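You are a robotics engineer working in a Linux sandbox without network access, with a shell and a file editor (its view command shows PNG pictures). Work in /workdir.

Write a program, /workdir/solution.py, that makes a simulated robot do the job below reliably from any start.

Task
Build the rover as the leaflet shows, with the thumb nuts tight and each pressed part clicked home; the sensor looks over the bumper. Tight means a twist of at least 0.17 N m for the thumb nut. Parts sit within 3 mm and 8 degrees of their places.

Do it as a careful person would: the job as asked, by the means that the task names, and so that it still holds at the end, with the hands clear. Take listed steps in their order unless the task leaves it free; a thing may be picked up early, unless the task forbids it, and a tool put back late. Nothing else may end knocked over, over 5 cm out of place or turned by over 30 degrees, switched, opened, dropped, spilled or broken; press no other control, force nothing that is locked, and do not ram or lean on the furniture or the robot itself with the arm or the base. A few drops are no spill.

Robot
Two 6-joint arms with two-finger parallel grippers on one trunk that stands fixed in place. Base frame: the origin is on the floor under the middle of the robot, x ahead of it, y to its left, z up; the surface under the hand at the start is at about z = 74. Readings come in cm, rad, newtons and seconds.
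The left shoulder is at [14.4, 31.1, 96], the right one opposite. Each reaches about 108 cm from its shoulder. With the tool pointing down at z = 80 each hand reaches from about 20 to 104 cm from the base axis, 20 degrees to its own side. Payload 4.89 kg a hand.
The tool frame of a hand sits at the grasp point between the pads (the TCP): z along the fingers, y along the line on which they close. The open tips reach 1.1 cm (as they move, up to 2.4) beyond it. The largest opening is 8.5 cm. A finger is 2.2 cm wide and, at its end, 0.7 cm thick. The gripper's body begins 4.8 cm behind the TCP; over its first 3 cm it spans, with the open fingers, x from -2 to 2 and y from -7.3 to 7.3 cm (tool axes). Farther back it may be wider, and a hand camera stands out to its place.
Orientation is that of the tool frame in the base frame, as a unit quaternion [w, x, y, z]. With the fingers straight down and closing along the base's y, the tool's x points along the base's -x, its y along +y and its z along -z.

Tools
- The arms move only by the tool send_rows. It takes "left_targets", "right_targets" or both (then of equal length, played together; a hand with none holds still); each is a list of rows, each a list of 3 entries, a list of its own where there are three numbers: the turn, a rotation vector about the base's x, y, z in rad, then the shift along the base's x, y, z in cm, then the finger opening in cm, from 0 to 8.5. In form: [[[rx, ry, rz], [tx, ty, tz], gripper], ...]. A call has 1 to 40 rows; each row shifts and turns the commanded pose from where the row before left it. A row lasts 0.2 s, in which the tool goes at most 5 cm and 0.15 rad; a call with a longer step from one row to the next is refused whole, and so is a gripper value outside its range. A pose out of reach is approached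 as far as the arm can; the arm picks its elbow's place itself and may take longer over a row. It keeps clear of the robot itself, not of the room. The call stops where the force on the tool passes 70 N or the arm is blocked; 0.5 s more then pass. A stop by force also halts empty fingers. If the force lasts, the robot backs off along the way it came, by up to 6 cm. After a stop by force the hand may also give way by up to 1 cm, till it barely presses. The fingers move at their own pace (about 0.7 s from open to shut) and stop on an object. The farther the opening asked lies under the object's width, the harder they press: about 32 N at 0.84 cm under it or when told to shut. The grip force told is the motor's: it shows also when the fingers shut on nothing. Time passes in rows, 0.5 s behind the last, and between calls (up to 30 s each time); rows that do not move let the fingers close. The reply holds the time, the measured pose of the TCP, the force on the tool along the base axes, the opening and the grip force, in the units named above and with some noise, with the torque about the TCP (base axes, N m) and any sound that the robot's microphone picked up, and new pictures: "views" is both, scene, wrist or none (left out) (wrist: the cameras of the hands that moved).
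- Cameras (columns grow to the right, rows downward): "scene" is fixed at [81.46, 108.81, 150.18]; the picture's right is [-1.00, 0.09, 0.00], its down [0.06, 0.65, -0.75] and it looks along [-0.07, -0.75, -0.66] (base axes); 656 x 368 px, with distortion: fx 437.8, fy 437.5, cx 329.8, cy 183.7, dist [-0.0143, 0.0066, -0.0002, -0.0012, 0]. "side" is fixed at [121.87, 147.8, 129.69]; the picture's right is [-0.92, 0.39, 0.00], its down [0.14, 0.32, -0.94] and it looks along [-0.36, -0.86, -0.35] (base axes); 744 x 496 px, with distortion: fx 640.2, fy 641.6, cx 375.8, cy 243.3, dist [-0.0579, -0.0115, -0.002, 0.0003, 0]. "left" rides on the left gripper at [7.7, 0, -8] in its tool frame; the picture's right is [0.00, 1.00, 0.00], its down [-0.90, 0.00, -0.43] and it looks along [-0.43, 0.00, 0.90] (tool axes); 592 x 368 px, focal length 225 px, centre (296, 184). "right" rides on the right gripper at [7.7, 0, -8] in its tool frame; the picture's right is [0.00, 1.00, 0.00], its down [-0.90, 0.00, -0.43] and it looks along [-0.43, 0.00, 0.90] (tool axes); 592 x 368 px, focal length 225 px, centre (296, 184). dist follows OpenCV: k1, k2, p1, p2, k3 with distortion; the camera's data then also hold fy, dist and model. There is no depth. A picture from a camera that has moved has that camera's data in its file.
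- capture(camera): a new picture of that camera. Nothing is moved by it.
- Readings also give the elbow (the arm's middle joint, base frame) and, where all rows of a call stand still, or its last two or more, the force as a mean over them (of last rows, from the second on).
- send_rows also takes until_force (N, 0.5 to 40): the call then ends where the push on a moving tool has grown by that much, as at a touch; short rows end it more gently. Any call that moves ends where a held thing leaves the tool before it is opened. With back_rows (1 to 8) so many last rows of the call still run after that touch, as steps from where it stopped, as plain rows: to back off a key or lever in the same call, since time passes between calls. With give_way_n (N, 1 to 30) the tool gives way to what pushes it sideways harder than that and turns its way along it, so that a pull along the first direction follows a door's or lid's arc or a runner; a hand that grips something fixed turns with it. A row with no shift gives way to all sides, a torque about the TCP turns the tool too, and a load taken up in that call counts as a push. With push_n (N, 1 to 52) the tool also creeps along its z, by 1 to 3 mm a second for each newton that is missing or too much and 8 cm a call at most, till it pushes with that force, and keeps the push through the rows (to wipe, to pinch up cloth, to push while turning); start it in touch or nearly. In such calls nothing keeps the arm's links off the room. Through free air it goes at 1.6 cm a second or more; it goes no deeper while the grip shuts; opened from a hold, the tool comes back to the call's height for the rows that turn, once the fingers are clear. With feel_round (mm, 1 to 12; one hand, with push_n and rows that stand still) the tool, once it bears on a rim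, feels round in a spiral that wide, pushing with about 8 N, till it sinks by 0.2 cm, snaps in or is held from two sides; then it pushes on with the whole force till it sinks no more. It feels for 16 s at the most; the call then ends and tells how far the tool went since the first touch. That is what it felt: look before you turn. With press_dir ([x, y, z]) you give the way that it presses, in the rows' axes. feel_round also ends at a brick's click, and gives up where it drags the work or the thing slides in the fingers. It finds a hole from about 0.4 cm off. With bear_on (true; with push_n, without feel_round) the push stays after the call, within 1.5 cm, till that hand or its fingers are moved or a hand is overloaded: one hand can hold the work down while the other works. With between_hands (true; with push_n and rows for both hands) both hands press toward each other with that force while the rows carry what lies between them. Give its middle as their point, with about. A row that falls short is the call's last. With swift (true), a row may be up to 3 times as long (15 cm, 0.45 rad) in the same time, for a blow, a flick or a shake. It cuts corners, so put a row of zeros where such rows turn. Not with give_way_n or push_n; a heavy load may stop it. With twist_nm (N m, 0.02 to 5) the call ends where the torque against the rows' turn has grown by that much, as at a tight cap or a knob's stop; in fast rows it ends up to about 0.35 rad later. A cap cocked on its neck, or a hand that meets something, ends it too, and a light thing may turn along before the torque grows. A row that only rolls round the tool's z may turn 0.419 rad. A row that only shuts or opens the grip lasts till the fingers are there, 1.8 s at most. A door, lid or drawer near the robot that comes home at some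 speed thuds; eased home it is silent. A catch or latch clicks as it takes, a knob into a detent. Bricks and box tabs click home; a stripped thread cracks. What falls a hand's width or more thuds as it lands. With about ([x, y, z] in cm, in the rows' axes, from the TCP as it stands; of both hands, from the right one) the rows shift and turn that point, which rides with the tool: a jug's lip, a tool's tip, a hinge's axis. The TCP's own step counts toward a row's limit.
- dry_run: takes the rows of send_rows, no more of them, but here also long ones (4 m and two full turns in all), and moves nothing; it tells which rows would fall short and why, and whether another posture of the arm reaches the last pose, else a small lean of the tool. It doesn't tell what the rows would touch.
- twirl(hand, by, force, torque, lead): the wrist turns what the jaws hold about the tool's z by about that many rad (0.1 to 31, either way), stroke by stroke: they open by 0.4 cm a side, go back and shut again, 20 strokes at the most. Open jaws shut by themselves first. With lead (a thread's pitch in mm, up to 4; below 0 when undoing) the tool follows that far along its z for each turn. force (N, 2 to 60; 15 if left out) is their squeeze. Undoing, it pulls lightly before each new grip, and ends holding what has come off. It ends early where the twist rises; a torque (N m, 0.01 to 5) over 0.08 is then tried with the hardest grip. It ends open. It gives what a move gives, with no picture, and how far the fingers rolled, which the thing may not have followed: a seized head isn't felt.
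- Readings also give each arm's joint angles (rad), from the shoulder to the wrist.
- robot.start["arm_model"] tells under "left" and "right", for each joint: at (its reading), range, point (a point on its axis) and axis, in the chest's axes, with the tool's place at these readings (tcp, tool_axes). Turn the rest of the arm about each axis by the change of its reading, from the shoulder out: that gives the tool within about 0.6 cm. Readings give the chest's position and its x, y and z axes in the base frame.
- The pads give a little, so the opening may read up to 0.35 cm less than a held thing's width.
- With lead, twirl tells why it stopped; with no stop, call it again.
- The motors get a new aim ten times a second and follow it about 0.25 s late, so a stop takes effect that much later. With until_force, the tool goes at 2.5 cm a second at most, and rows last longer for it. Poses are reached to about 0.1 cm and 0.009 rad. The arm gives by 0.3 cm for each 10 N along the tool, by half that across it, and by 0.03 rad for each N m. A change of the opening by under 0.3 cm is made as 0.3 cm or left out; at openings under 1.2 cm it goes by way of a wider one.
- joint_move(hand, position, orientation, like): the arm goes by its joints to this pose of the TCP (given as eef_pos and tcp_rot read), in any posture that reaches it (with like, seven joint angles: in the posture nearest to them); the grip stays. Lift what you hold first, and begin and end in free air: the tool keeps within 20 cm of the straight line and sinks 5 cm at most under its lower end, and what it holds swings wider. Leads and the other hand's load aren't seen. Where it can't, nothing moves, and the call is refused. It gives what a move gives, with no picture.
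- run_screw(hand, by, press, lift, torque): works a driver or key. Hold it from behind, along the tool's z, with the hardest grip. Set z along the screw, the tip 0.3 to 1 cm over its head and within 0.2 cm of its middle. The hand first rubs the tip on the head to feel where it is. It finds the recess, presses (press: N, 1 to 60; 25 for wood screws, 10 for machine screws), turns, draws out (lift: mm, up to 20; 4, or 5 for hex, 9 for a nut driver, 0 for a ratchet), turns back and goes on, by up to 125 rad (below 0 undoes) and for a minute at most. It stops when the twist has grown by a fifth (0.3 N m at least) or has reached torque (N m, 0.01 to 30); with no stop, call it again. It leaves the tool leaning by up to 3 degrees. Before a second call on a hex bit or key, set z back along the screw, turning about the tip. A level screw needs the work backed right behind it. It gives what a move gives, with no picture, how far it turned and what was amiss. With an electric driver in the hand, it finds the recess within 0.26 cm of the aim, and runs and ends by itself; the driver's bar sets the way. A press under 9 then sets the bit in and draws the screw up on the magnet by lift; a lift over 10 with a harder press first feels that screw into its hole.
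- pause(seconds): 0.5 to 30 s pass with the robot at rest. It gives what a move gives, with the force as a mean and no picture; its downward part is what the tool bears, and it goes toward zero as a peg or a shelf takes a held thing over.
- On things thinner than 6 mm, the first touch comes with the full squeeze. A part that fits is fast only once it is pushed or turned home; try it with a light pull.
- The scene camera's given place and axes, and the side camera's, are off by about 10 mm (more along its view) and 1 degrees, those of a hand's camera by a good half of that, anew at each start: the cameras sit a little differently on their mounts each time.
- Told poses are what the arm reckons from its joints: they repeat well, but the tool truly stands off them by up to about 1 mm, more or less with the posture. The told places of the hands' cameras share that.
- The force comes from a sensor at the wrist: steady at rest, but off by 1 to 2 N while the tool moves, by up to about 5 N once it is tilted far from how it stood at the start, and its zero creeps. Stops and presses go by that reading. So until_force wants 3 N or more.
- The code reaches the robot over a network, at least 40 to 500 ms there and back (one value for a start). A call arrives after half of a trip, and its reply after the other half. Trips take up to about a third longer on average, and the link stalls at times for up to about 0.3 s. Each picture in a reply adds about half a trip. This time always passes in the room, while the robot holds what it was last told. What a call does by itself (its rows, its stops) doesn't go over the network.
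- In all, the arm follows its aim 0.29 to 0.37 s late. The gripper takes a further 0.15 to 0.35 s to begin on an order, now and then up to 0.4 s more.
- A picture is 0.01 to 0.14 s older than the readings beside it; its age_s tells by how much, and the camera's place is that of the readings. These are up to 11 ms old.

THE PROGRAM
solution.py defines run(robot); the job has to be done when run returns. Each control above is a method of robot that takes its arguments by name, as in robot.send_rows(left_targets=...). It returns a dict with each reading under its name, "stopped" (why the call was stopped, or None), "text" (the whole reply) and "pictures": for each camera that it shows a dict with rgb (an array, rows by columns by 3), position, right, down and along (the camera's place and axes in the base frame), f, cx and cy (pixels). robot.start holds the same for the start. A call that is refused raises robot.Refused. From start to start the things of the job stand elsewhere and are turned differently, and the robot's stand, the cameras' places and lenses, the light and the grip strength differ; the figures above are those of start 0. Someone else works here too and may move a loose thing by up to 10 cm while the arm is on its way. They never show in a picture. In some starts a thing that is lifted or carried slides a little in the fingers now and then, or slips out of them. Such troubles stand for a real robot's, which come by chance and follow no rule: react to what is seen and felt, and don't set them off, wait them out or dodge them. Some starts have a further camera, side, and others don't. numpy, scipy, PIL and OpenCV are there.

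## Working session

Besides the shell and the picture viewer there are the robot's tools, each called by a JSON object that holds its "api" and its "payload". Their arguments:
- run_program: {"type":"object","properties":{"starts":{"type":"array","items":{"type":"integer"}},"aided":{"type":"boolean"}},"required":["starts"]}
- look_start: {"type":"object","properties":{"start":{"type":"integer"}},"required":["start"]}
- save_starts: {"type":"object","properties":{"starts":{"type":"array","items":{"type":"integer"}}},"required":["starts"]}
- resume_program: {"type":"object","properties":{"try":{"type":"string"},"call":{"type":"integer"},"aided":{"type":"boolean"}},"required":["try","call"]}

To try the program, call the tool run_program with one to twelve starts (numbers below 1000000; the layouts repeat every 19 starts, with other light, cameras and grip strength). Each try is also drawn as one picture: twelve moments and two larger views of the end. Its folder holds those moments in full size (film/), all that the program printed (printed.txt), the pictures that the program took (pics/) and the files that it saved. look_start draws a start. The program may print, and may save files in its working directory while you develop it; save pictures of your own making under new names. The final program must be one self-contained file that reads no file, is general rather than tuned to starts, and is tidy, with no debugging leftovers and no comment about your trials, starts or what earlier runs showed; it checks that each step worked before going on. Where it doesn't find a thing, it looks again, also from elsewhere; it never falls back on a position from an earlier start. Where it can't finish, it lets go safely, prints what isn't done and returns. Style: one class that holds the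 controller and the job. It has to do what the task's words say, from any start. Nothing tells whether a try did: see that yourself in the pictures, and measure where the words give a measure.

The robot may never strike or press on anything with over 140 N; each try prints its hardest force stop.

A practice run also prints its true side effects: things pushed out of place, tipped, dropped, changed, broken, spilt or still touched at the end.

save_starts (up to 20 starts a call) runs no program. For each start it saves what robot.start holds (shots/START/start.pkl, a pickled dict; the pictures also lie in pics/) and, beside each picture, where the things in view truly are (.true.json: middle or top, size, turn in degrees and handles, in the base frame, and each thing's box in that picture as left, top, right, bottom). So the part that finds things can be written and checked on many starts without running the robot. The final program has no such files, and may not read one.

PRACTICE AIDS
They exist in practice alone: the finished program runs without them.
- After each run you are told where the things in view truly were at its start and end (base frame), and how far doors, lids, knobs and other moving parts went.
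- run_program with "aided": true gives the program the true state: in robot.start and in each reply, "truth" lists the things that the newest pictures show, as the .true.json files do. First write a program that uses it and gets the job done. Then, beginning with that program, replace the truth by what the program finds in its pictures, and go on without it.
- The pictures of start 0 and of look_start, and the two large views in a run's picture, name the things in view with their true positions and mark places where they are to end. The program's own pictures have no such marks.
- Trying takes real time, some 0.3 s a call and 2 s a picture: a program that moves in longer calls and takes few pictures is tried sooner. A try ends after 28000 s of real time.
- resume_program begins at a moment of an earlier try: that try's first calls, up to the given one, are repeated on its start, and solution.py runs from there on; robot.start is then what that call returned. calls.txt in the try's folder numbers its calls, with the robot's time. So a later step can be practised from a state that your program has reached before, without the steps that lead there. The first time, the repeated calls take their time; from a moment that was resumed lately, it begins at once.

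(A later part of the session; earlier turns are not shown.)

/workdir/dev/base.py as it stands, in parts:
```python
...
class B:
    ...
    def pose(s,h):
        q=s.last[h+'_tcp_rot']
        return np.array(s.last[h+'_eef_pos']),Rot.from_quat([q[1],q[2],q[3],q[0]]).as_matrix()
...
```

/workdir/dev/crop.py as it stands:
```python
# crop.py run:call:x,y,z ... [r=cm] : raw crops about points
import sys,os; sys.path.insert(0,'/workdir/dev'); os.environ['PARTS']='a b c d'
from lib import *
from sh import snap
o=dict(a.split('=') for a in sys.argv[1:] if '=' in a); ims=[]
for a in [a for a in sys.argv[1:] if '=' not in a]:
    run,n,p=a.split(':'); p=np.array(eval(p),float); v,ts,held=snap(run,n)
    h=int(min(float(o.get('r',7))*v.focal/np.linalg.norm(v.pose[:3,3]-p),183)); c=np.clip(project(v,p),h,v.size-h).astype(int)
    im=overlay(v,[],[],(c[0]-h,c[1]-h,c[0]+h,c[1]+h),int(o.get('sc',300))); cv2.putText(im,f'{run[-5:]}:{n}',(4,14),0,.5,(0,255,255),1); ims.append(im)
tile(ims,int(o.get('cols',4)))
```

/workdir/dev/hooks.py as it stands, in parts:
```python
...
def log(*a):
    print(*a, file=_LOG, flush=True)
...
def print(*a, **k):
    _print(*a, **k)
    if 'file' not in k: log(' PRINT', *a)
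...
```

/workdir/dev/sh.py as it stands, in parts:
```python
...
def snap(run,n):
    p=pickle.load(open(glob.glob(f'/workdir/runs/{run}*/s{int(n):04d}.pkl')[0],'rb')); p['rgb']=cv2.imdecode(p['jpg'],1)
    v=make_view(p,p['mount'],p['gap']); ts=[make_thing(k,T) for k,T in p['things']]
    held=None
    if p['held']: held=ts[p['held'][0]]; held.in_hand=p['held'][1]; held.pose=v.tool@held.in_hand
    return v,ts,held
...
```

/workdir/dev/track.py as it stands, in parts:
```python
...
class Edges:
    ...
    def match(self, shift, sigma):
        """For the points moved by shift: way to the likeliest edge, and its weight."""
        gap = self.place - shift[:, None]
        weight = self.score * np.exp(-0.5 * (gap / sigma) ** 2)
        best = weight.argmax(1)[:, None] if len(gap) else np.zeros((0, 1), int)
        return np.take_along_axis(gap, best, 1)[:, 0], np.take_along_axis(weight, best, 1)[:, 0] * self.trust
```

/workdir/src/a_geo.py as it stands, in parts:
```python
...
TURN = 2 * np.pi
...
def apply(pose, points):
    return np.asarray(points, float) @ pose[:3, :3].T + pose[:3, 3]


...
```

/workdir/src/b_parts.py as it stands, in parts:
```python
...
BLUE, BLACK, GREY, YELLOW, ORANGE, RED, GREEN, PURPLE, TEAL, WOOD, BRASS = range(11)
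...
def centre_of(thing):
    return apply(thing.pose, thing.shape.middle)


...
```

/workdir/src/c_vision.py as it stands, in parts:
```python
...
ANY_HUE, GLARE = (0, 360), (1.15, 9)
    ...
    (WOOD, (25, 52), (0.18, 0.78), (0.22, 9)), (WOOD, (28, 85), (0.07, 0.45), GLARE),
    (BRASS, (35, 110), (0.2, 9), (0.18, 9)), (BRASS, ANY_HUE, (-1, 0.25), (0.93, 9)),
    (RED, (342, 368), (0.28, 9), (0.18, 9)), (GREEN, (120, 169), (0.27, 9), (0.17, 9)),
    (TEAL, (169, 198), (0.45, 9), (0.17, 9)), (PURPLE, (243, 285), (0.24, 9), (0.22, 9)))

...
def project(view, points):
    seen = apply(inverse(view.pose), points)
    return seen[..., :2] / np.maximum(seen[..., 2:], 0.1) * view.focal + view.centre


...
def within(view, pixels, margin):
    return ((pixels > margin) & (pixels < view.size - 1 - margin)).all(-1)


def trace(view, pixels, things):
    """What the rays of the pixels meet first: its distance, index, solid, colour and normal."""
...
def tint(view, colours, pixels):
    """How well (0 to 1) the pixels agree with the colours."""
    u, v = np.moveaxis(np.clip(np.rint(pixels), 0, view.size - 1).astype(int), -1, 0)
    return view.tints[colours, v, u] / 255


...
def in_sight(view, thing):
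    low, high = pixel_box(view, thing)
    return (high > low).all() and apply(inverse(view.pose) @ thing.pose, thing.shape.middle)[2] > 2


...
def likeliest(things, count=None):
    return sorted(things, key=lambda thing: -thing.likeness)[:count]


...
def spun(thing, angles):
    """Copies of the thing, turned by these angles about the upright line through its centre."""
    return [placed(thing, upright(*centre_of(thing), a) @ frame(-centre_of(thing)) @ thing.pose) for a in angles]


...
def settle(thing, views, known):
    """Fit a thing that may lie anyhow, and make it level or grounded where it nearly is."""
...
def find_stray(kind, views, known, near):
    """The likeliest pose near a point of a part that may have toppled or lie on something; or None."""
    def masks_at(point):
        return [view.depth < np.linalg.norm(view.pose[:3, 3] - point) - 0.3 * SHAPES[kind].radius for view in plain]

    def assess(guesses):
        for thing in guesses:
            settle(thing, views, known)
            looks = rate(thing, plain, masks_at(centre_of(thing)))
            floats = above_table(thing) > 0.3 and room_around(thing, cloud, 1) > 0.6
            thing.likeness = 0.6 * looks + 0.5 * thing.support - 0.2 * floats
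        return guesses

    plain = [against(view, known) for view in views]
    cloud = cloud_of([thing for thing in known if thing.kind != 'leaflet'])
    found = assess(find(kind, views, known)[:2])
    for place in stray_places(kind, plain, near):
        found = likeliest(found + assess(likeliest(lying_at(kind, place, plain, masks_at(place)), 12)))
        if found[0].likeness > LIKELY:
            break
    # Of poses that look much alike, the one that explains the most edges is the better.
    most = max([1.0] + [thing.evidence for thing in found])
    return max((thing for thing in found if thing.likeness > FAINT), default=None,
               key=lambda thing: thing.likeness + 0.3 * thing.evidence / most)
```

```bash
cd /workdir && python3 - <<'E'
import sys,os; sys.path.insert(0,'/workdir/dev'); os.environ['PARTS']='a b c d'
from lib import *
from sh import snap
v,ts,held=snap('033_start219','434')
for t in ts:
    if t.kind=='nut': print(t.pose[:3,3])
E
cat dev/sh.py; cat dev/lib.py; cat dev/hooks.py
```

```text
[73.839 33.817 79.5  ]
[84.444 25.308 79.5  ]
[81.708 38.582 79.5  ]
# sh.py run call... [box=margin|x0,y0,x1,y1] [sc=..] [only=kind,kind] : snapshots with model overlay
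import sys,os; sys.path.insert(0,'/workdir/dev'); os.environ.setdefault('PARTS','a b c d e')
from lib import *
def snap(run,n):
    p=pickle.load(open(glob.glob(f'/workdir/runs/{run}*/s{int(n):04d}.pkl')[0],'rb')); p['rgb']=cv2.imdecode(p['jpg'],1)
    v=make_view(p,p['mount'],p['gap']); ts=[make_thing(k,T) for k,T in p['things']]
    held=None
    if p['held']: held=ts[p['held'][0]]; held.in_hand=p['held'][1]; held.pose=v.tool@held.in_hand
    return v,ts,held
if __name__=='__main__':
    o=dict(a.split('=') for a in sys.argv[2:] if '=' in a); ims=[]
    for a in [a for a in sys.argv[2:] if '=' not in a]:
        run,n=a.split(':') if ':' in a else (sys.argv[1],a)
        v,ts,held=snap(run,n)
        only=[t for t in ts if in_sight(v,t) and ('only' not in o or t.kind in o['only'].split(','))]
        im=overlay(v,only,ts,tuple(map(int,o['box'].split(','))) if 'box' in o else None,float(o.get('sc',1)))
        cv2.putText(im,a,(4,14),0,.5,(0,255,255),1); ims.append(im)
    tile(ims,int(o.get('cols',2)))
import glob,pickle,sys,time,json,os
def src(*names): return ''.join(open(f).read() for n in names for f in sorted(glob.glob(f'/workdir/src/{n}*.py')))
exec(compile(src(*os.environ.get('PARTS','a b c d e').split()),'src','exec'))
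np.set_printoptions(precision=3,suppress=True,linewidth=170)
def load(run,pat='*'): return [pickle.load(open(f,'rb')) for f in sorted(glob.glob(f'/workdir/runs/{run}/snap{pat}.pkl'))]
def overlay(view,things,others=(),box=None,sc=3,gamma=.75):
    es=[e for e in (expected_edges(view,t,list(things)+list(others)) for t in things) if len(e.points)]
    if box is None: box=(0,0,*view.size)
    elif isinstance(box,int):
        p=es[0].pixels; lo=np.maximum(p.min(0)-box,0).astype(int); hi=(p.max(0)+box).astype(int); box=(*lo,*hi)
    im=np.clip(view.rgb[box[1]:box[3],box[0]:box[2],::-1],0,255); im=(255*(im/255)**gamma).astype(np.uint8)
    if sc>20: sc=sc/max(im.shape[:2])
    im=cv2.resize(im,None,fx=sc,fy=sc,interpolation=cv2.INTER_CUBIC)
    for e in es:
        search_edges(e,2); w=(e.score*np.exp(-.5*(e.place/.8)**2)).max(1)
        for p,k in zip(e.pixels,w):
            cv2.circle(im,tuple((((p-box[:2]+.5)*sc-.5)*16).astype(int)),14,(0,255,0) if k>.2 else (0,0,255),-1,cv2.LINE_AA,4)
    return im
def tile(ims,cols,path='/tmp/a.png'):
    h=max(i.shape[0] for i in ims); w=max(i.shape[1] for i in ims)
    ims=[cv2.copyMakeBorder(i,0,h-i.shape[0],0,w-i.shape[1],0) for i in ims]
    while len(ims)%cols: ims.append(np.zeros_like(ims[0]))
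    cv2.imwrite(path,np.vstack([np.hstack(ims[i:i+cols]) for i in range(0,len(ims),cols)]))
KIND={'rover chassis':'chassis','gear motor':'motor','rover battery':'battery','spacer':'spacer','rover deck':'deck','motor clip':'clip','rover wheel':'wheel','bumper':'bumper','thumb nut':'nut'}
def true_things(truth):
    out=[]
    for t in truth:
        k=KIND[t['name']]; x,y,z=t['centre']; yaw=np.radians(t['yaw']); z0=t['foot_top_z'][0]
        T=upright(x,y,z0,yaw)
        if k=='chassis': T=T@frame((0,-.35,0))
        if k=='wheel': T=upright(x,y,z,yaw+np.pi/2)
        out.append(make_thing(k,T))
    return out


# ================================================================ development hooks
import pickle as _pk, time as _time, os as _os, traceback as _tb, glob as _glob
np.set_printoptions(precision=2, suppress=True, linewidth=200)
_W = {}; _T0 = _time.time(); _LOG = open('log.txt', 'a'); _N = {'call': 0, 'snap': 0}
def log(*a):
    print(*a, file=_LOG, flush=True)
def _p(T): return f'{T[:3,3]} r{np.degrees(turn_of(T)).round(1)}'
_B = RoverBuilder
_SKIP = {'stopped', 'text', 't', 'pictures', 'truth', 'taken', 'chest position', 'chest axes'}
_call0 = _B.call
def _call(self, control, **k):
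    w0 = _time.time(); r = _call0(self, control, **k); _N['call'] += 1; _W[control] = _W.get(control, 0) + _time.time() - w0
    if control == 'capture':
        cam = k['camera']; p = dict(r['pictures'][cam]); p['truth'] = r.get('truth')
        p.update(mount=self.mount, gap=self.gap(), things=[(t.kind, t.pose) for t in self.things], held=None if not self.held else ([t is self.held for t in self.things].index(True), self.held.in_hand))
        p['jpg'] = cv2.imencode('.png', p.pop('rgb'))[1]
        _pk.dump(p, open(f"s{_N['call']:04d}.pkl", 'wb')); log(f"  #{_N['call']} look")
    else:
        h = 'right' if 'right_targets' in k or k.get('hand') == 'right' else 'left'
        extra = {a: b for a, b in r.items() if a not in _SKIP and not a.startswith(('left_', 'right_')) and 'joints allow' not in a}
        extra = {a[-22:]: b for a, b in extra.items() if not a.startswith('stopped in')}
        opts = {a: b for a, b in k.items() if not a.endswith('targets')}
        rows = k.get(h + '_targets', [])
        log(f"  #{_N['call']} t{r.get('t')} {control[:5]} {h[0]} n{len(rows)} {np.sum([x[1] for x in rows],0) if rows else ''} {opts or ''} -> {r[h+'_eef_pos']} F{np.array(r[h+'_contact_force']).round(1)} M{np.array(r[h+'_wrist_torque'])} g{r[h+'_finger_gap']}/{r[h+'_grip_force']}", extra or '', 'STOP ' + r['stopped'][29:90] if r['stopped'] else '')
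    return r
_B.call = _call
def _wrap(name, before=None, after=None):
    f = getattr(_B, name, None)
    if f is None: return
    def g(self, *a, **k):
        m = before(self, *a, **k) if before else None
        r = f(self, *a, **k)
        if after: after(self, m, r, *a, **k)
        return r
    setattr(_B, name, g)
def _moved(self, m, r, goal, hand='left', *a, **k):
    T = self.tool(hand); e = T[:3, 3] - goal[:3, 3]
    log(f'      err {e} {turn_of(T @ inverse(goal)).round(3).tolist()}')
if VERBOSE: _wrap('move', None, _moved)
_FIT = {}
_fit0 = fit
def fit(things, *a, **k):
    before = things[0].pose; _fit0(things, *a, **k); _FIT.update(sup=things[0].support, d=inverse(before) @ things[0].pose)
def _f(): return f"sup{_FIT['sup']:.2f} d {_p(_FIT['d'])}"
_wrap('shows', None, lambda s, m, r, t, *a, **k: log(f' shows {t.kind} {r} {_f()}'))
_KIND = {'gear motor':'motor','rover battery':'battery','spacer':'spacer','rover deck':'deck','motor clip':'clip','rover wheel':'wheel','bumper':'bumper','thumb nut':'nut'}
def _true(s, t):
    c = [np.array(x['centre']) for x in s.readings.get('truth') or [] if _KIND.get(x['name'], x['name'].split()[-1].replace('aerial', 'antenna')) == t.kind]
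    return f"true{min((x - centre_of(t) for x in c), key=np.linalg.norm) @ s.tool()[:3, :3]}" if c else ''
_wrap('measure_load', lambda s, *a: s.held.in_hand, lambda s, m, r, *a: log(f' load {s.held.kind} d {(s.held.in_hand - m)[:3,3]} r{np.degrees(turn_of(s.held.in_hand @ inverse(m))).round(1)}', _true(s, s.held), 'SLID' if distance(s.held.in_hand, m) > .2 else ''))
_wrap('sink_to', None, lambda s, m, r, h: log(f' sink {s.held.kind} {s.tool()[2,3] - h:.2f}'))
_wrap('track_rover', None, lambda s, m, r, *a, **k: log(f' track {r} {_f()}', k or ''))
_TW = []
_wrap('twist', None, lambda s, m, r: _TW.append(r))
_wrap('tighten', lambda s, *a: _TW.clear(), lambda s, m, r, *a: log(f' TIGHTEN {r} {np.array(_TW) - _TW[0]} grip{s.readings["left_grip_force"]}'))
_print = print
def print(*a, **k):
    _print(*a, **k)
    if 'file' not in k: log(' PRINT', *a)
_wrap('pick', lambda s, p, g: log(f' pick {p.kind} at {p.pose[:3,3]} up{p.pose[2,2]:.2f} w{g.width} lean{np.degrees(lean_of(p.pose @ g.pose)):.0f} spare{posture("left", p.pose @ g.pose).spare:.1f} roll{posture("left", p.pose @ g.pose).roll:.1f}'))
_wrap('find_lost', lambda s: [log(f' LOST {t.kind} {t.pose[:3,3]}') for t in s.things if t.lost])
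_fs0 = find_stray
def find_stray(kind, views, known, near):
    r = _fs0(kind, views, known, near); log(f' STRAY {kind} near {near} views{len(views)}', r and f'{centre_of(r)} up{r.pose[2,2]:.2f} low{above_table(r):.2f} like{r.likeness:.2f}'); return r
_wrap('sits', None, lambda s, m, r, st, *a: log(f' SITS {st.kind} {r} {_f()} fast {st.fast}'))
_wrap('press_home', lambda s, *a: log(' FINGERTIPS'))
def _tr(s, t):
    c = [x for x in s.readings.get('truth') or [] if _KIND.get(x['name']) == t.kind]
    x = min(c, key=lambda x: np.linalg.norm(x['centre'] - centre_of(t)), default=None)
    return f"TRUE {x['centre']} tilt {x.get('tilt')}" if x else ''
_wrap('search', None, lambda s, m, r, t: log(f' FOUND {t.kind}', r and f'{centre_of(r)} up{r.pose[2,:3]} like{r.likeness:.2f}', _tr(s, r or t)))
_wrap('drag', lambda s, t: log(f' DRAG {t.kind} {centre_of(t)}'), lambda s, m, r, t: log(f' DRAGGED to {centre_of(t)}'))
_wrap('set_down', lambda s, *a: s.held, lambda s, t, r, *a: log(f' SETDOWN {t.kind} {centre_of(t)} lost {t.lost} lean {np.degrees(lean_of(s.tool())):.0f}'))
def _surveyed(s, *a):
    log('mount', _p(s.mount))
    for t in s.things: log(f'   {t.kind} {t.pose[:3,3]} {np.degrees(heading(t.pose[:3,0])):.0f} like{getattr(t,"likeness",0):.2f} sup{getattr(t,"support",0):.2f}')
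_wrap('survey', None, _surveyed)
def _save(s, tag):
    d = {k: v for k, v in vars(s).items() if k not in ('robot', 'readings', 'survey')}
    d['overviews'] = [Record(**{k: v for k, v in vars(o).items() if k not in ('rgb', 'opponent', 'depth')}) for o in d['overviews']]
    _pk.dump((d, _N['call']), open(f'state_{tag}.pkl', 'wb')); log(f"== {tag} after call {_N['call']} cpu {_time.process_time():.0f} wall {_time.time() - _T0:.0f}")
_wrap('carry_out', lambda s, st: _save(s, f'{19 - len(s.steps):02d}_{st.kind}'))
_wrap('build', None, lambda s, m, r: _save(s, 'end'))
def restore(robot, path):
    b = _B(robot); d, n = _pk.load(open(_glob.glob('/workdir/runs/' + path)[0], 'rb')); _N['call'] = n
    steps = b.steps; vars(b).update(d); b.steps = steps[-len(d['steps']):]
    for t in b.things: t.shape = SHAPES[t.kind]
    b.survey = lambda: None
    return b
```

```bash
cd /workdir && python3 dev/crop.py 033_start219:430:84.4,25.3,80 033_start219:432:84.4,25.3,80 033_start219:434:84.4,25.3,80 033_start219:440:84.4,25.3,80 033_start219:406:84.4,25.3,80 033_start219:408:84.4,25.3,80 033_start219:410:84.4,25.3,80 033_start219:416:84.4,25.3,80 r=3.5 sc=300; grep -n "look" runs/033_start219/log.txt | sed -n '/#40[0-9]/p'
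```

```text
581:  #401 look
589:  #406 look
592:  #408 look
```

View /tmp/a.png

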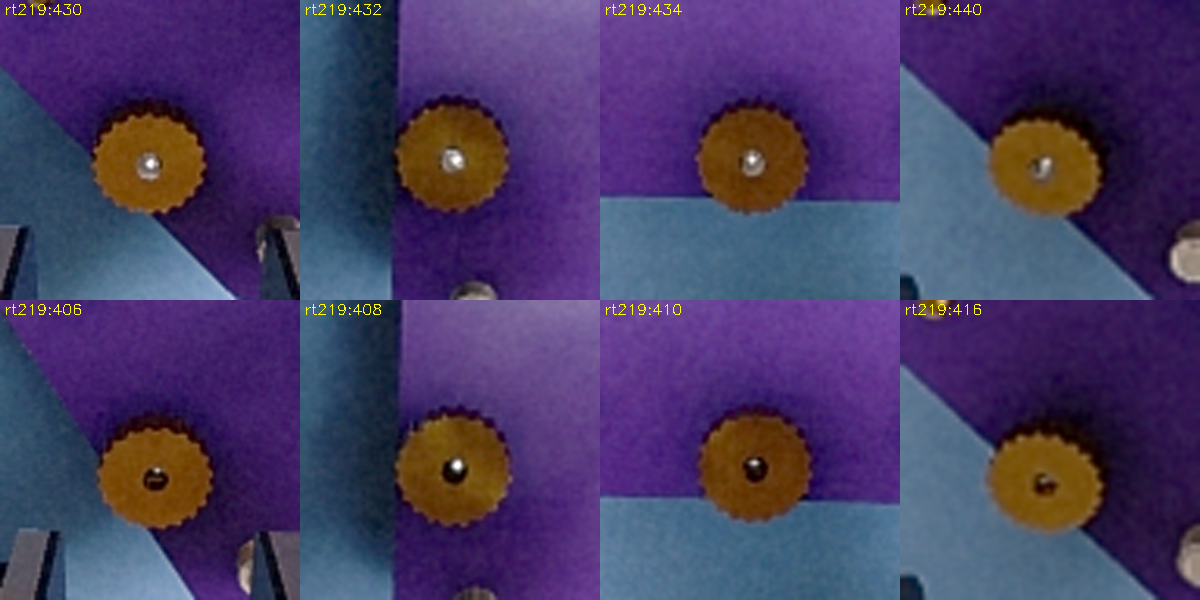

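```bash
cd /workdir && cat > /tmp/nutcol.py <<'E'
import sys,os,re; sys.path.insert(0,'/workdir/dev'); os.environ['PARTS']='a b c d'
from lib import *
from sh import snap
rows=[]
for d in sorted(glob.glob('/workdir/runs/03[03]_start*')+glob.glob('/workdir/runs/026_start*')):
    L=open(d+'/log.txt').read().split('\n'); last=None; out=[]
    for l in L:
        m=re.match(r'  #(\d+) look',l)
        if m: last=m[1]
        if l.startswith(' SITS nut') and 'fast True' in l:
            v,ts,held=snap(os.path.basename(d),last)
            for t in ts:
                if t.kind=='nut' and t.pose[2,3]>79 and in_sight(v,t):
                    pts=apply(t.pose,[[0.8*np.cos(a),0.8*np.sin(a),1.2] for a in np.arange(12)*TURN/12])
                    px=project(v,pts)
                    if not within(v,px,2).all(): continue
                    if (trace(v,px,[t,v.fingers]+[x for x in ts if x is not t]).index!=0).any(): continue
                    u,w=np.rint(px).astype(int).T
                    c=np.median(v.rgb[w,u],0); h,s,val=cv2.cvtColor(np.float32(c/255).reshape(1,1,3),cv2.COLOR_RGB2HSV)[0,0]
                    out.append((round(float(h)),round(float(s),2),round(float(val),2),round(float(tint(v,BRASS,px).mean()),2)))
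    print(d[-12:],sorted(out)[:4])
E
python3 /tmp/nutcol.py
```

```text
/026_start39 []
030_start200 [(41, 0.88, 0.52, 1.0), (41, 0.93, 0.45, 1.0), (43, 0.92, 0.46, 1.0), (44, 0.9, 0.45, 1.0)]
030_start201 [(42, 0.91, 0.41, 1.0), (42, 0.94, 0.39, 1.0), (43, 0.67, 0.8, 1.0), (43, 0.89, 0.45, 1.0)]
030_start202 [(38, 0.94, 0.37, 0.9), (38, 0.95, 0.36, 0.79), (40, 0.91, 0.39, 1.0), (41, 0.81, 0.47, 1.0)]
030_start203 [(43, 0.83, 0.61, 1.0), (43, 0.84, 0.61, 1.0), (43, 0.87, 0.53, 1.0), (44, 0.82, 0.62, 1.0)]
030_start204 [(43, 0.85, 0.55, 1.0), (43, 0.85, 0.59, 1.0), (44, 0.83, 0.61, 1.0), (44, 0.84, 0.61, 1.0)]
030_start205 [(43, 0.84, 0.62, 1.0), (44, 0.83, 0.62, 1.0), (44, 0.83, 0.63, 1.0), (44, 0.86, 0.56, 1.0)]
030_start206 [(43, 0.9, 0.58, 1.0), (44, 0.93, 0.48, 1.0), (44, 0.94, 0.48, 1.0)]
030_start207 [(41, 0.93, 0.44, 1.0), (44, 0.7, 0.83, 1.0), (44, 0.88, 0.56, 1.0), (44, 0.9, 0.52, 1.0)]
030_start208 [(43, 0.86, 0.58, 1.0), (44, 0.83, 0.63, 1.0), (44, 0.83, 0.63, 1.0), (44, 0.83, 0.63, 1.0)]
030_start209 [(43, 0.89, 0.55, 1.0), (43, 0.9, 0.53, 1.0), (44, 0.86, 0.55, 1.0), (44, 0.87, 0.6, 1.0)]
030_start210 [(44, 0.84, 0.68, 1.0), (45, 0.86, 0.58, 1.0), (45, 0.86, 0.59, 1.0)]
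030_start211 [(40, 0.92, 0.34, 0.99), (40, 0.93, 0.34, 0.99), (40, 0.94, 0.38, 1.0), (42, 0.69, 0.56, 1.0)]
033_start212 [(41, 0.92, 0.32, 1.0), (43, 0.91, 0.35, 1.0), (43, 0.94, 0.34, 1.0), (44, 0.72, 0.55, 1.0)]
033_start213 [(43, 0.89, 0.47, 1.0), (43, 0.89, 0.52, 1.0), (43, 0.9, 0.49, 1.0)]
033_start214 [(42, 0.96, 0.38, 0.97), (44, 0.9, 0.51, 1.0), (45, 0.91, 0.47, 1.0)]
033_start215 [(42, 0.9, 0.64, 1.0), (43, 0.9, 0.59, 1.0), (44, 0.89, 0.51, 1.0)]
033_start216 [(43, 0.9, 0.41, 1.0), (44, 0.82, 0.49, 1.0), (44, 0.89, 0.43, 1.0), (45, 0.88, 0.46, 1.0)]
033_start217 [(42, 0.93, 0.52, 1.0), (43, 0.9, 0.57, 1.0), (43, 0.94, 0.49, 1.0), (43, 0.94, 0.5, 1.0)]
033_start218 [(43, 0.73, 0.73, 1.0), (44, 0.82, 0.64, 1.0), (44, 0.85, 0.61, 1.0), (45, 0.84, 0.59, 1.0)]
033_start219 [(27, 0.95, 0.28, 0.0), (35, 0.95, 0.35, 0.55), (35, 0.98, 0.31, 0.56), (36, 0.96, 0.36, 0.55)]
033_start220 [(37, 0.96, 0.35, 0.68), (38, 0.95, 0.41, 0.92), (40, 0.93, 0.42, 0.97), (40, 0.94, 0.41, 0.99)]
033_start221 [(44, 0.76, 0.46, 1.0), (44, 0.81, 0.5, 1.0), (45, 0.78, 0.49, 1.0), (45, 0.81, 0.51, 1.0)]
033_start222 [(41, 0.92, 0.43, 1.0), (41, 0.94, 0.41, 1.0), (42, 0.9, 0.42, 1.0), (45, 0.72, 0.74, 1.0)]
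033_start223 [(37, 0.95, 0.44, 0.78), (37, 0.95, 0.46, 0.83), (38, 0.95, 0.41, 0.91), (40, 0.92, 0.5, 1.0)]
```

```bash
cd /workdir && ls dev && cp -r src src_bak6 && python3 - <<'E'
p='src/c_vision.py'; s=open(p).read()
old="""    (BRASS, (35, 110), (0.2, 9), (0.18, 9)), (BRASS, ANY_HUE, (-1, 0.25), (0.93, 9)),
"""
new="""    (BRASS, (35, 110), (0.2, 9), (0.18, 9)), (BRASS, ANY_HUE, (-1, 0.25), (0.93, 9)),
    (BRASS, (12, 45), (0.8, 9), (0.12, 0.5)),
"""
assert old in s; open(p,'w').write(s.replace(old,new))
E
python3 /tmp/nutcol.py | grep -E "219|220|223"; sed -n '/== 12_nut/,/== 15_sensor/p' runs/033_start220/log.txt | grep -v -E "send_|track" | cut -c1-150 | head -120
```

```text
ba0.py
base.py
build.py
c1.pkl
c1.py
c2.pkl
c2.py
c3.py
c4.py
c5.py
c6.py
c7.py
c8.py
chain.py
chk.py
core.py
crop.py
d1.pkl
d1.py
d2.py
d3.pkl
d3.py
dims.py
drop.py
droptest.py
ds.py
dt.py
e1.py
e2.py
e3.py
e4.py
ends.py
ev
fs.py
g1.py
g2.py
g3.py
geo.py
heights.py
hooks.py
inject.py
kin0.py
lg
lib.py
mc.py
ml.py
ml2.py
models_dev.py
mont.py
ortho.py
rank.py
roll.py
sh.py
sv.py
track.py
w1.pkl
w10.pkl
w11.pkl
w12.pkl
w2.pkl
w3.pkl
w4.pkl
w5.pkl
w6.pkl
w7.pkl
w8.pkl
w9.pkl
033_start219 [(27, 0.95, 0.28, 1.0), (35, 0.95, 0.35, 1.0), (35, 0.98, 0.31, 1.0), (36, 0.96, 0.36, 1.0)]
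033_start220 [(37, 0.96, 0.35, 1.0), (38, 0.95, 0.41, 1.0), (40, 0.93, 0.42, 1.0), (40, 0.94, 0.41, 1.0)]
033_start223 [(37, 0.95, 0.44, 0.94), (37, 0.95, 0.46, 0.87), (38, 0.95, 0.41, 1.0), (40, 0.92, 0.5, 1.0)]
== 12_nut after call 307 cpu 64 wall 912
 pick nut at [46.03 17.49 74.  ] up1.00 w2.5 lean0 spare46.4 roll-0.2
  #309 look
 shows nut True sup0.51 d [0.16 0.02 0.  ] r[ 0. -0.  0.]
  #317 look
 load nut d [-0.05 -0.03 -0.  ] r[ 0. -0. -0.]  
 sink nut -0.09
  #322 look
  #324 look
 SITS nut True sup0.39 d [-0.21 -0.04  0.01] r[ 0.2  0.5 -0. ] fast False
  #327 t700.5 twirl l n0  {'hand': 'left', 'by': 31, 'lead': 0.8, 'torque': 0.07} -> [85.13, 35.46, 82.4] F[0.5 0.5 0.6] M[-0.05  0.04  0.  ] g3.8/0.0
  #329 t780.8 twirl l n0  {'hand': 'left', 'by': 31, 'lead': 0.8, 'torque': 0.07} -> [85.2, 35.4, 82.25] F[-0.3 -0.1  0.7] M[ 0.03 -0.04 -0.01] g3.72/
 TIGHTEN True [0.   0.12 0.13 0.17 0.24] grip0.0
  #339 look
 SITS nut True sup0.25 d [-0.04 -0.    0.01] r[ 0.2  0.1 -0. ] fast True
== 13_nut after call 339 cpu 67 wall 1279
 pick nut at [49.63 20.93 74.  ] up1.00 w2.5 lean0 spare44.8 roll0.1
  #341 look
 shows nut True sup0.59 d [0.21 0.06 0.  ] r[ 0. -0. -0.]
 PRINT Setback: the nut slipped out of the fingers.
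  #352 look
  #353 look
  #355 look
  #357 look
 SITS nut False sup0.05 d [ 0.03 -0.33 -0.07] r[-0.  -0.1 -0. ] fast False
 LOST nut [66.69 26.01 80.6 ]
  #359 look
  #361 look
  #363 look
 STRAY nut near [66.69 26.01 75.  ] views3 [65.07 22.99 76.36] up-1.00 low1.75 like0.89
  #366 look
  #370 look
  #374 look
 STRAY nut near [65.07 22.99 76.36] views3 [65.08 22.99 76.23] up-1.00 low1.63 like0.63
 FOUND nut [65.08 22.99 76.23] up[ 0.  0. -1.] like0.63 
 pick nut at [65.08 22.99 76.83] up-1.00 w2.5 lean30 spare31.1 roll-1.4
  #376 look
 shows nut True sup0.70 d [-0.04 -0.05  0.  ] r[ 0.  0. -4.]
 PRINT Setback: the fingers missed the nut.
  #385 look
 LOST nut [65.08 22.92 76.83]
  #387 look
  #389 look
  #391 look
 STRAY nut near [65.08 22.92 75.  ] views3 [65.43 23.75 76.41] up-1.00 low1.81 like0.87
  #394 look
  #398 look
  #402 look
 STRAY nut near [65.43 23.75 76.41] views3 [65.45 23.74 76.22] up-1.00 low1.62 like0.62
 FOUND nut [65.45 23.74 76.22] up[-0.  0. -1.] like0.62 
 pick nut at [65.45 23.74 76.82] up-1.00 w2.5 lean30 spare32.9 roll-1.3
  #404 look
 shows nut True sup0.72 d [ 0.09  0.01 -0.  ] r[-0.   0.   3.1]
  #409 look
 load nut d [-0.1  -0.03  0.  ] r[ 0.  0. -0.]  
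  #411 look
 load nut d [-0.01 -0.    0.  ] r[ 0.  0. -0.]  
 SETDOWN nut [67.8  31.43 74.6 ] lost True lean 60
 LOST nut [67.8  31.43 74.  ]
  #418 look
  #420 look
  #422 look
 STRAY nut near [67.8  31.43 75.  ] views3 [67.8  30.86 75.25] up-0.05 low0.00 like0.63
  #425 look
  #429 look
  #433 look
 STRAY nut near [67.8  30.86 75.25] views3 [67.8  30.85 75.23] up-0.01 low0.00 like0.65
 FOUND nut [67.8  30.85 75.23] up[ 1.   -0.   -0.01] like0.65 
 pick nut at [67.79 30.25 75.23] up-0.01 w2.5 lean51 spare29.7 roll-1.0
  #435 look
 shows nut True sup0.65 d [0.   0.04 0.17] r[ 0.3  0.  -0. ]
  #440 look
 load nut d [-0.09 -0.   -0.  ] r[ 0. -0.  0.]  
  #442 look
 load nut d [-0.11  0.01 -0.  ] r[-0.  0.  0.]  
 SETDOWN nut [67.82 31.37 74.6 ] lost False lean 40
 LOST nut [67.82 31.37 74.  ]
  #449 look
  #451 look
  #454 look
 STRAY nut near [67.82 31.37 75.  ] views3 [67.7  31.29 74.6 ] up-1.00 low0.00 like0.74
  #457 look
  #461 look
  #465 look
 STRAY nut near [67.7  31.29 74.6 ] views3 [67.71 31.31 74.6 ] up-1.00 low0.00 like0.65
 FOUND nut [67.71 31.31 74.6 ] up[ 0. -0. -1.] like0.65 
 pick nut at [67.71 31.31 75.2 ] up-1.00 w2.5 lean55 spare25.5 roll-0.8
  #467 look
 shows nut True sup0.78 d [ 0.14 -0.09  0.  ] r[-0.  -0.  -4.1]
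  #472 look
 load nut d [-0.12 -0.03 -0.  ] r[ 0.  -0.   0.1]  
  #474 look
 load nut d [0.02 0.01 0.  ] r[-0. -0. -0.]  
 SETDOWN nut [67.88 31.53 74.6 ] lost True lean 35
 LOST nut [67.88 31.53 74.  ]
  #481 look
  #483 look
  #485 look
 STRAY nut near [67.88 31.53 75.  ] views3 [67.88 32.26 75.24] up0.08 low0.00 like0.73
  #488 look
  #492 look
  #496 look
 STRAY nut near [67.88 32.26 75.24] views3 [67.83 32.26 75.22] up0.00 low0.00 like0.67
 FOUND nut [67.83 32.26 75.22] up[ 1. -0.  0.] like0.67 
 pick nut at [67.23 32.24 75.22] up0.00 w2.5 lean20 spare20.3 roll0.0
  #498 look
 shows nut True sup0.65 d [-0.   -0.03  0.09] r[-0.6  0.  -0. ]
  #503 look
 load nut d [-0.04 -0.02 -0.  ] r[ 0. -0. -0.]  
  #505 look
 load nut d [ 0.   -0.01 -0.  ] r[ 0.   0.  -0.1]  
 SETDOWN nut [67.91 31.46 74.6 ] lost True lean 40
 LOST nut [67.91 31.46 74.  ]
  #512 look
  #514 look
  #516 look
 STRAY nut near [67.91 31.46 75.  ] views3 [67.54 31.33 74.6 ] up1.00 low0.00 like0.73
  #519 look
  #523 look
  #527 look
```

```bash
cd /workdir && sed -n '/== 13_nut/,/== 15_sensor/p' runs/033_start220/log.txt | grep -v -E "send_|track" | cut -c1-150 | tail -42; python3 dev/crop.py 033_start220:374:65.08,22.99,76.2 033_start220:376:65.08,22.99,76.2 033_start220:425:67.8,30.85,75.2 033_start220:429:67.8,30.85,75.2 033_start220:433:67.8,30.85,75.2 033_start220:457:67.7,31.3,74.6 033_start220:461:67.7,31.3,74.6 033_start220:488:67.83,32.26,75.2 033_start220:492:67.83,32.26,75.2 033_start220:496:67.83,32.26,75.2 033_start220:519:67.54,31.33,74.6 033_start220:523:67.54,31.33,74.6 r=3 sc=250
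```

```text
 SETDOWN nut [67.91 31.46 74.6 ] lost True lean 40
 LOST nut [67.91 31.46 74.  ]
  #512 look
  #514 look
  #516 look
 STRAY nut near [67.91 31.46 75.  ] views3 [67.54 31.33 74.6 ] up1.00 low0.00 like0.73
  #519 look
  #523 look
  #527 look
 STRAY nut near [67.54 31.33 74.6 ] views3 [67.54 31.36 74.6 ] up1.00 low0.00 like0.79
 FOUND nut [67.54 31.36 74.6 ] up[ 0. -0.  1.] like0.79 
 pick nut at [67.54 31.36 74.  ] up1.00 w2.5 lean0 spare30.5 roll0.1
  #529 look
 shows nut True sup0.60 d [-0.07 -0.01  0.  ] r[-0. -0.  0.]
  #537 look
 load nut d [-0.02 -0.02 -0.  ] r[0. 0. 0.]  
 sink nut -0.06
  #542 look
 SITS nut True sup0.28 d [-0.1   0.13  0.23] r[-0.   0.1  0. ] fast False
  #545 t1285.4 twirl l n0  {'hand': 'left', 'by': 31, 'lead': 0.8, 'torque': 0.07} -> [78.13, 29.42, 82.5] F[-0.3 -0.8  0.9] M[ 0.1  -0.05  0.  ] g3.7
  #547 t1365.9 twirl l n0  {'hand': 'left', 'by': 31, 'lead': 0.8, 'torque': 0.07} -> [78.15, 29.48, 82.39] F[ 0.1 -0.4  1.4] M[0.05 0.   0.01] g3.72/
 TIGHTEN True [0.   0.1  0.09 0.13 0.14 0.22 0.25] grip0.1
  #559 look
 SITS nut True sup0.42 d [0.   0.03 0.03] r[ 0.4 -0.2 -0. ] fast True
== 14_nut after call 559 cpu 143 wall 2003
 pick nut at [43.64  9.16 74.  ] up1.00 w2.5 lean0 spare43.3 roll0.1
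  #561 look
 shows nut True sup0.56 d [ 0.11 -0.04  0.  ] r[ 0. -0.  0.]
  #568 look
 load nut d [-0.   -0.02  0.  ] r[ 0. -0. -0.]  
 sink nut 0.86
 sink nut -0.12
  #576 look
  #578 look
  #580 look
 SITS nut True sup0.40 d [-0.06  0.14  0.06] r[ 0.1 -0.3 -0. ] fast False
  #583 t1492.8 twirl l n0  {'hand': 'left', 'by': 31, 'lead': 0.8, 'torque': 0.07} -> [89.53, 22.49, 82.52] F[-0.2 -0.3  0.3] M[ 0.05 -0.04 -0.01] g3.
  #585 t1573.1 twirl l n0  {'hand': 'left', 'by': 31, 'lead': 0.8, 'torque': 0.07} -> [89.55, 22.48, 82.33] F[-0.3 -0.5  0.9] M[ 0.05 -0.06  0.01] g3.
 TIGHTEN True [0.   0.09 0.12 0.16 0.21 0.25] grip0.1
  #596 look
 SITS nut True sup0.38 d [-0.08  0.02  0.01] r[ 0.2  0.  -0. ] fast True
== 15_sensor after call 596 cpu 146 wall 2311
```

View /tmp/a.png

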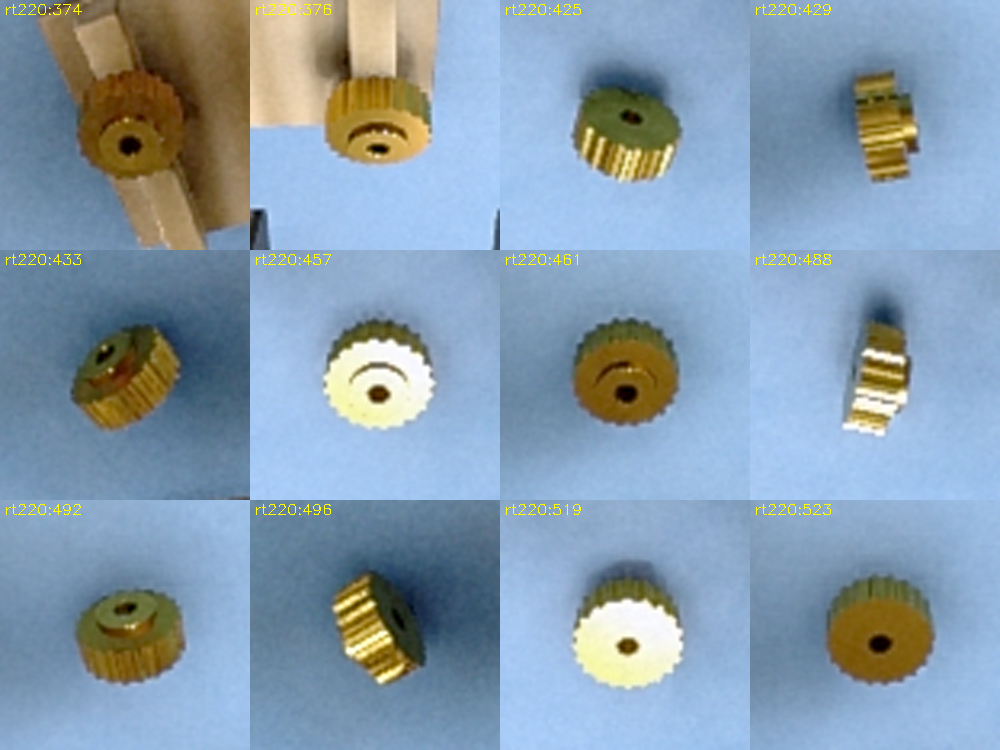

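```bash
cd /workdir && cat > /tmp/flip.py <<'E'
import sys,os,re; sys.path.insert(0,'/workdir/dev'); os.environ['PARTS']='a b c d'
from lib import *
from sh import snap
for calls,near in (((425,429,433),[67.8,30.86,75.25]),((488,492,496),[67.88,32.26,75.24]),((457,461,465),[67.7,31.29,74.6]),((519,523,527),[67.54,31.33,74.6])):
    S=[snap('033_start220',c) for c in calls]; views=[s[0] for s in S]; near=np.array(near)
    known=[t for t in S[0][1] if not (t.kind=='nut' and np.linalg.norm(centre_of(t)-near)<4)]
    t0=time.time(); f=find_stray('nut',views,known,near)
    print(calls,centre_of(f),f.pose[:3,2],f.likeness,f.support,f.evidence,time.time()-t0)
    g=spun(f,[np.pi])[0]; settle(g,views,known); print('   flipped',centre_of(g),g.pose[:3,2],g.support,g.evidence)
E
python3 /tmp/flip.py
```

```text
(425, 429, 433) [67.793 30.848 75.23 ] [ 0.004  1.    -0.017] 0.6901548463703329 0.5214337088283783 49.48471947412882 3.5350465774536133
   flipped [67.791 31.141 75.225] [ 0.007 -1.     0.018] 0.6190547171776681 63.65441153928776
(488, 492, 496) [67.832 32.26  75.221] [0.999 0.04  0.002] 0.685225528365631 0.5298597769745892 51.24371635300241 3.2811577320098877
   flipped [68.129 32.27  75.22 ] [-0.999 -0.049 -0.001] 0.4358052865204449 35.8777743440857
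(457, 461, 465) [67.706 31.309 74.604] [-0.  0. -1.] 0.76047883817635 0.6363871018118584 83.24083967061199 3.597472906112671
   flipped [67.705 31.311 74.604] [-0.  0. -1.] 0.6464242874835904 83.95008726128914
(519, 523, 527) [67.536 31.357 74.604] [ 0. -0.  1.] 0.8110090741039669 0.6818656406571195 82.76042378286029 5.0723841190338135
   flipped [67.535 31.358 74.604] [ 0. -0.  1.] 0.6806412554878712 83.19900132495053
```

```bash
cd /workdir && python3 - <<'E'
p='src/c_vision.py'; s=open(p).read()
old="""            break
    # Of poses that look much alike"""
new="""            break
    found += assess([twin for thing in likeliest(found, 1) for twin in spun(thing, [np.pi])])
    # Of poses that look much alike"""
assert old in s; open(p,'w').write(s.replace(old,new))
E
python3 /tmp/flip.py | grep -v flipped; sed -n 112,140p runs/033_start214/log.txt | cut -c1-170; grep -h "'pop'" runs/0*/log.txt | cut -c1-160 | head -20; grep -l "'pop'" runs/0*/log.txt
```

```text
(425, 429, 433) [67.791 31.141 75.225] [ 0.007 -1.     0.018] 0.7764149098363549 0.6190547171776681 63.65441153928776 5.501482248306274
(488, 492, 496) [67.832 32.26  75.221] [0.999 0.04  0.002] 0.685225528365631 0.5298597769745892 51.24371635300241 4.772778749465942
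(457, 461, 465) [67.706 31.309 74.604] [-0.  0. -1.] 0.76047883817635 0.6363871018118584 83.24083967061199 4.507081747055054
(519, 523, 527) [67.535 31.358 74.604] [ 0. -0.  1.] 0.8110402334655148 0.6806412554878712 83.19900132495053 4.226881742477417
  #64 t128.8 send_ l n1 [-0.07  0.   -1.  ]  -> [86.6, 43.11, 81.64] F[ 0.  -0.6  0.6] M[0.08 0.   0.  ] g5.52/0.2  
  #65 t130.9 send_ l n7 [ 0.   0.  -3.5] {'until_force': 8} -> [86.58, 43.07, 78.15] F[ 0.5 -0.1  0.2] M[0.   0.07 0.01] g5.52/0.1  
  #66 t132.4 send_ l n1 [0. 0. 0.]  -> [86.58, 43.06, 78.15] F[ 0.3 -0.1  0.5] M[-0.01  0.05  0.  ] g4.19/30.5  
  #67 t133.7 send_ l n3 [0. 0. 3.]  -> [86.62, 43.1, 81.1] F[-0.1 -0.7  1. ] M[ 0.09  0.01 -0.01] g4.19/30.7  
  #68 t135.0 send_ l n2 [0.   0.   3.85]  -> [86.61, 43.08, 84.99] F[ 1.1 -0.8 -0.3] M[ 0.11  0.16 -0.01] g4.19/30.5  
  #69 t136.7 send_ l n5 [-1.65 -7.41  0.  ]  -> [84.95, 35.69, 84.95] F[ 0.5  0.5 -0.3] M[-0.08  0.08 -0.01] g4.19/31.0  
  #70 t137.6 send_ l n1 [ 0.    0.   -2.05]  -> [84.92, 35.68, 82.95] F[-0.9 -0.5  0.3] M[ 0.07 -0.12  0.01] g4.19/31.0  
  #71 t138.9 send_ l n3 [ 0.   0.  -1.5]  -> [84.93, 35.67, 81.44] F[0.9 0.  1.1] M[0.   0.13 0.  ] g4.19/31.0  
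  #72 look
 load clip d [-0.1   0.01  0.01] r[-0.   0.   0.2]  
 track True sup0.53 d [ 0.02  0.01 -0.  ] r[ 0.   0.  -0.1] 
  #73 t140.3 send_ l n1 [-0.07 -0.1   0.01]  -> [84.93, 35.67, 81.47] F[ 0.7 -0.3  1.5] M[0.04 0.11 0.  ] g4.19/30.2  
  #74 t142.8 send_ l n12 [ 0.    0.   -2.21] {'until_force': 5} -> [84.91, 35.63, 80.28] F[ 0.3 -0.3  0.5] M[ 0.02  0.01 -0.01] g4.19/30.9  STOP  the force on the tool ch
 sink clip 0.62
  #75 t144.4 send_ l n5 [0 0 0] {'push_n': 7} -> [84.93, 35.63, 79.71] F[-0.6  0.   7. ] M[-0.01  0.1   0.  ] g4.19/31.5  
  #76 t145.5 send_ l n2 [0 0 0] {'push_n': 1} -> [84.91, 35.63, 79.72] F[ 0.4 -0.2  1.3] M[0.03 0.   0.01] g4.19/30.8  
  #77 t146.9 send_ l n3 [ 0.    0.   -0.46] {'until_force': 5} -> [84.91, 35.63, 79.72] F[ 0.6 -0.3  2. ] M[0.03 0.05 0.01] g4.19/30.4  STOP  the force on the tool change
 sink clip 0.06
  #78 t148.6 send_ l n5 [0 0 0] {'push_n': 20} -> [84.95, 35.65, 79.61] F[-5.1  0.2 19.2] M[ 0.04  0.21 -0.07] g4.19/30.9 {'heard': 'snap'} 
  #79 t150.3 send_ l n5 [0 0 0] {'push_n': 1} -> [84.94, 35.65, 79.6] F[ 0.8 -0.4  0.5] M[0.04 0.11 0.01] g4.19/30.5 {'heard': 'pop'} 
  #80 t151.6 send_ l n1 [0. 0. 0.]  -> [84.94, 35.64, 79.64] F[ 0.3 -1.3  0.1] M[0.17 0.03 0.  ] g4.93/0.1  
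  #81 t153.2 send_ l n4 [-0.01 -0.03  4.54]  -> [84.81, 35.61, 84.15] F[-0.6 -0.8  0.6] M[ 0.1  -0.09 -0.02] g4.93/0.1  
  #82 look
 track True sup0.57 d [ 0.04 -0.    0.  ] r[ 0.  -0.  -0.1] 
 SITS clip True sup0.57 d [-0.05 -0.01 -0.01] r[ 0.1  0.  -0.3] fast True
== 03_clip after call 82 cpu 45 wall 335
 pick clip at [92.79 39.09 74.  ] up1.00 w4.2 lean0 spare5.6 roll-0.5
  #83 t155.7 send_ l n2 [ 7.86  3.47 -1.49]  -> [92.75, 39.08, 82.66] F[-0.3  0.2  0.6] M[-0.05 -0.04  0.  ] g5.52/0.0  
  #84 look
  #79 t150.3 send_ l n5 [0 0 0] {'push_n': 1} -> [84.94, 35.65, 79.6] F[ 0.8 -0.4  0.5] M[0.04 0.11 0.01] g4.19/30.5 {'heard': 'pop'} 
runs/033_start214/log.txt
```

```bash
cd /workdir && grep -E "LOST|FOUND|^==" runs/033_start216/log.txt | grep -B1 -E "LOST|FOUND" | cut -c1-140; grep -E "^   (spacer|sensor|controller)" runs/033_start216/log.txt; echo;  grep -E "LOST|FOUND|^==" runs/033_start212/log.txt | grep -B1 -E "LOST|FOUND" | cut -c1-140; grep -E "^   (bumper)" runs/033_start212/log.txt
```

```text
== 02_clip after call 63 cpu 46 wall 341
 LOST spacer [69.88 39.04 74.  ]
 FOUND spacer [69.9 39.  75.8] up[0. 0. 1.] like0.91 
--
== 15_sensor after call 400 cpu 87 wall 1986
 LOST sensor [52.49 -4.89 74.  ]
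 FOUND sensor [46.78 -1.08 75.4 ] up[0. 0. 1.] like0.71 
 LOST controller [55.55 10.86 74.  ]
 FOUND controller [55.59 10.84 75.04] up[-0. -0.  1.] like0.91 
   controller [55.55 10.86 74.  ] -134 like0.87 sup0.76
   sensor [52.49 -4.89 74.  ] -96 like0.65 sup0.57
   spacer [69.88 39.04 74.  ] -4 like0.78 sup0.64
   spacer [58.47 28.47 74.  ] -0 like0.73 sup0.65
   spacer [63.18 35.03 74.  ] 1 like0.63 sup0.61

== 03_clip after call 87 cpu 42 wall 358
 LOST bumper [89.64 58.65 74.  ]
 FOUND bumper [95.28 59.03 75.1 ] up[-0.  0.  1.] like0.88 
   bumper [89.64 58.65 74.  ] 32 like0.84 sup0.68
```

```bash
cd /workdir && grep -h -o "'heard': '[^']*'" runs/0*/log.txt | sort | uniq -c; ls runs/033_start214 | grep -v -E "^s[0-9]|^state"; grep -n -E "^ *(7[6-9]|80)\b" runs/033_start214/calls.txt | cut -c1-400; grep -h "heard" runs/0*/log.txt | grep -v -E "'(snap|thud)'" | cut -c1-200 | head -20
```

```text
      1 'heard': 'pop'
    430 'heard': 'snap'
     27 'heard': 'thud'
      7 'heard': 'thud, thud'
      2 'heard': 'thud, thud, thud'
calls.txt
film
film.png
log.txt
pics
printed.txt
solution.py
76:76 145.5 s send_rows
77:77 146.9 s send_rows
78:78 148.6 s send_rows
79:79 150.3 s send_rows
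80:80 151.6 s send_rows
  #78 t155.5 send_ l n1 [0. 0. 0.]  -> [84.81, 34.49, 89.08] F[ 0.  -1.2  0.7] M[ 0.18  0.   -0.01] g1.8/0.0 {'heard': 'thud, thud'} 
  #303 t563.9 send_ l n5 [ 0.46 -6.77  0.  ]  -> [73.66, 33.39, 88.11] F[ 0.2 -0.6 -0.6] M[-0.04 -0.01  0.11] g8.53/0.1 {'heard': 'thud, thud, thud'} 
  #100 t177.5 send_ l n5 [5.69 8.32 0.  ]  -> [85.92, 45.51, 86.56] F[-1.5  0.9  1. ] M[ 0.06 -0.06  0.01] g8.51/0.1 {'heard': 'thud, thud'} 
  #520 t1225.1 send_ l n1 [0. 0. 0.]  -> [84.74, 47.18, 88.17] F[ 1.4 -2.5 -0.2] M[0.21 0.1  0.33] g4.45/0.1 {'heard': 'thud, thud'} 
  #519 t1464.7 send_ l n5 [-7.41 -0.55  0.  ]  -> [57.27, 20.65, 85.53] F[ 1.9 -0.8  0.8] M[0.07 0.24 0.  ] g8.52/0.1 {'heard': 'thud, thud, thud'} 
  #29 t78.0 send_ l n1 [0. 0. 0.]  -> [67.54, 25.36, 85.4] F[-0.5  0.2  0.5] M[-0.01 -0.08  0.11] g1.29/0.0 {'heard': 'thud, thud'} 
  #274 t572.6 send_ l n5 [0.86 1.17 0.  ]  -> [74.93, 35.17, 85.66] F[ 1.3 -1.9  0. ] M[0.2  0.11 0.06] g8.51/0.1 {'heard': 'thud, thud'} 
  #497 t967.2 send_ l n1 [0. 0. 0.]  -> [83.28, 37.08, 86.38] F[ 0.7 -0.4 -0.5] M[0.07 0.02 0.2 ] g1.36/0.0 {'heard': 'thud, thud'} 
  #94 t233.9 send_ l n5 [2.55 1.56 0.  ]  -> [67.89, 26.54, 84.29] F[-3.1 -1.4 -0.1] M[ 0.04 -0.16 -0.39] g8.47/0.1 {'heard': 'thud, thud'} 
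  #79 t150.3 send_ l n5 [0 0 0] {'push_n': 1} -> [84.94, 35.65, 79.6] F[ 0.8 -0.4  0.5] M[0.04 0.11 0.01] g4.19/30.5 {'heard': 'pop'} 
```

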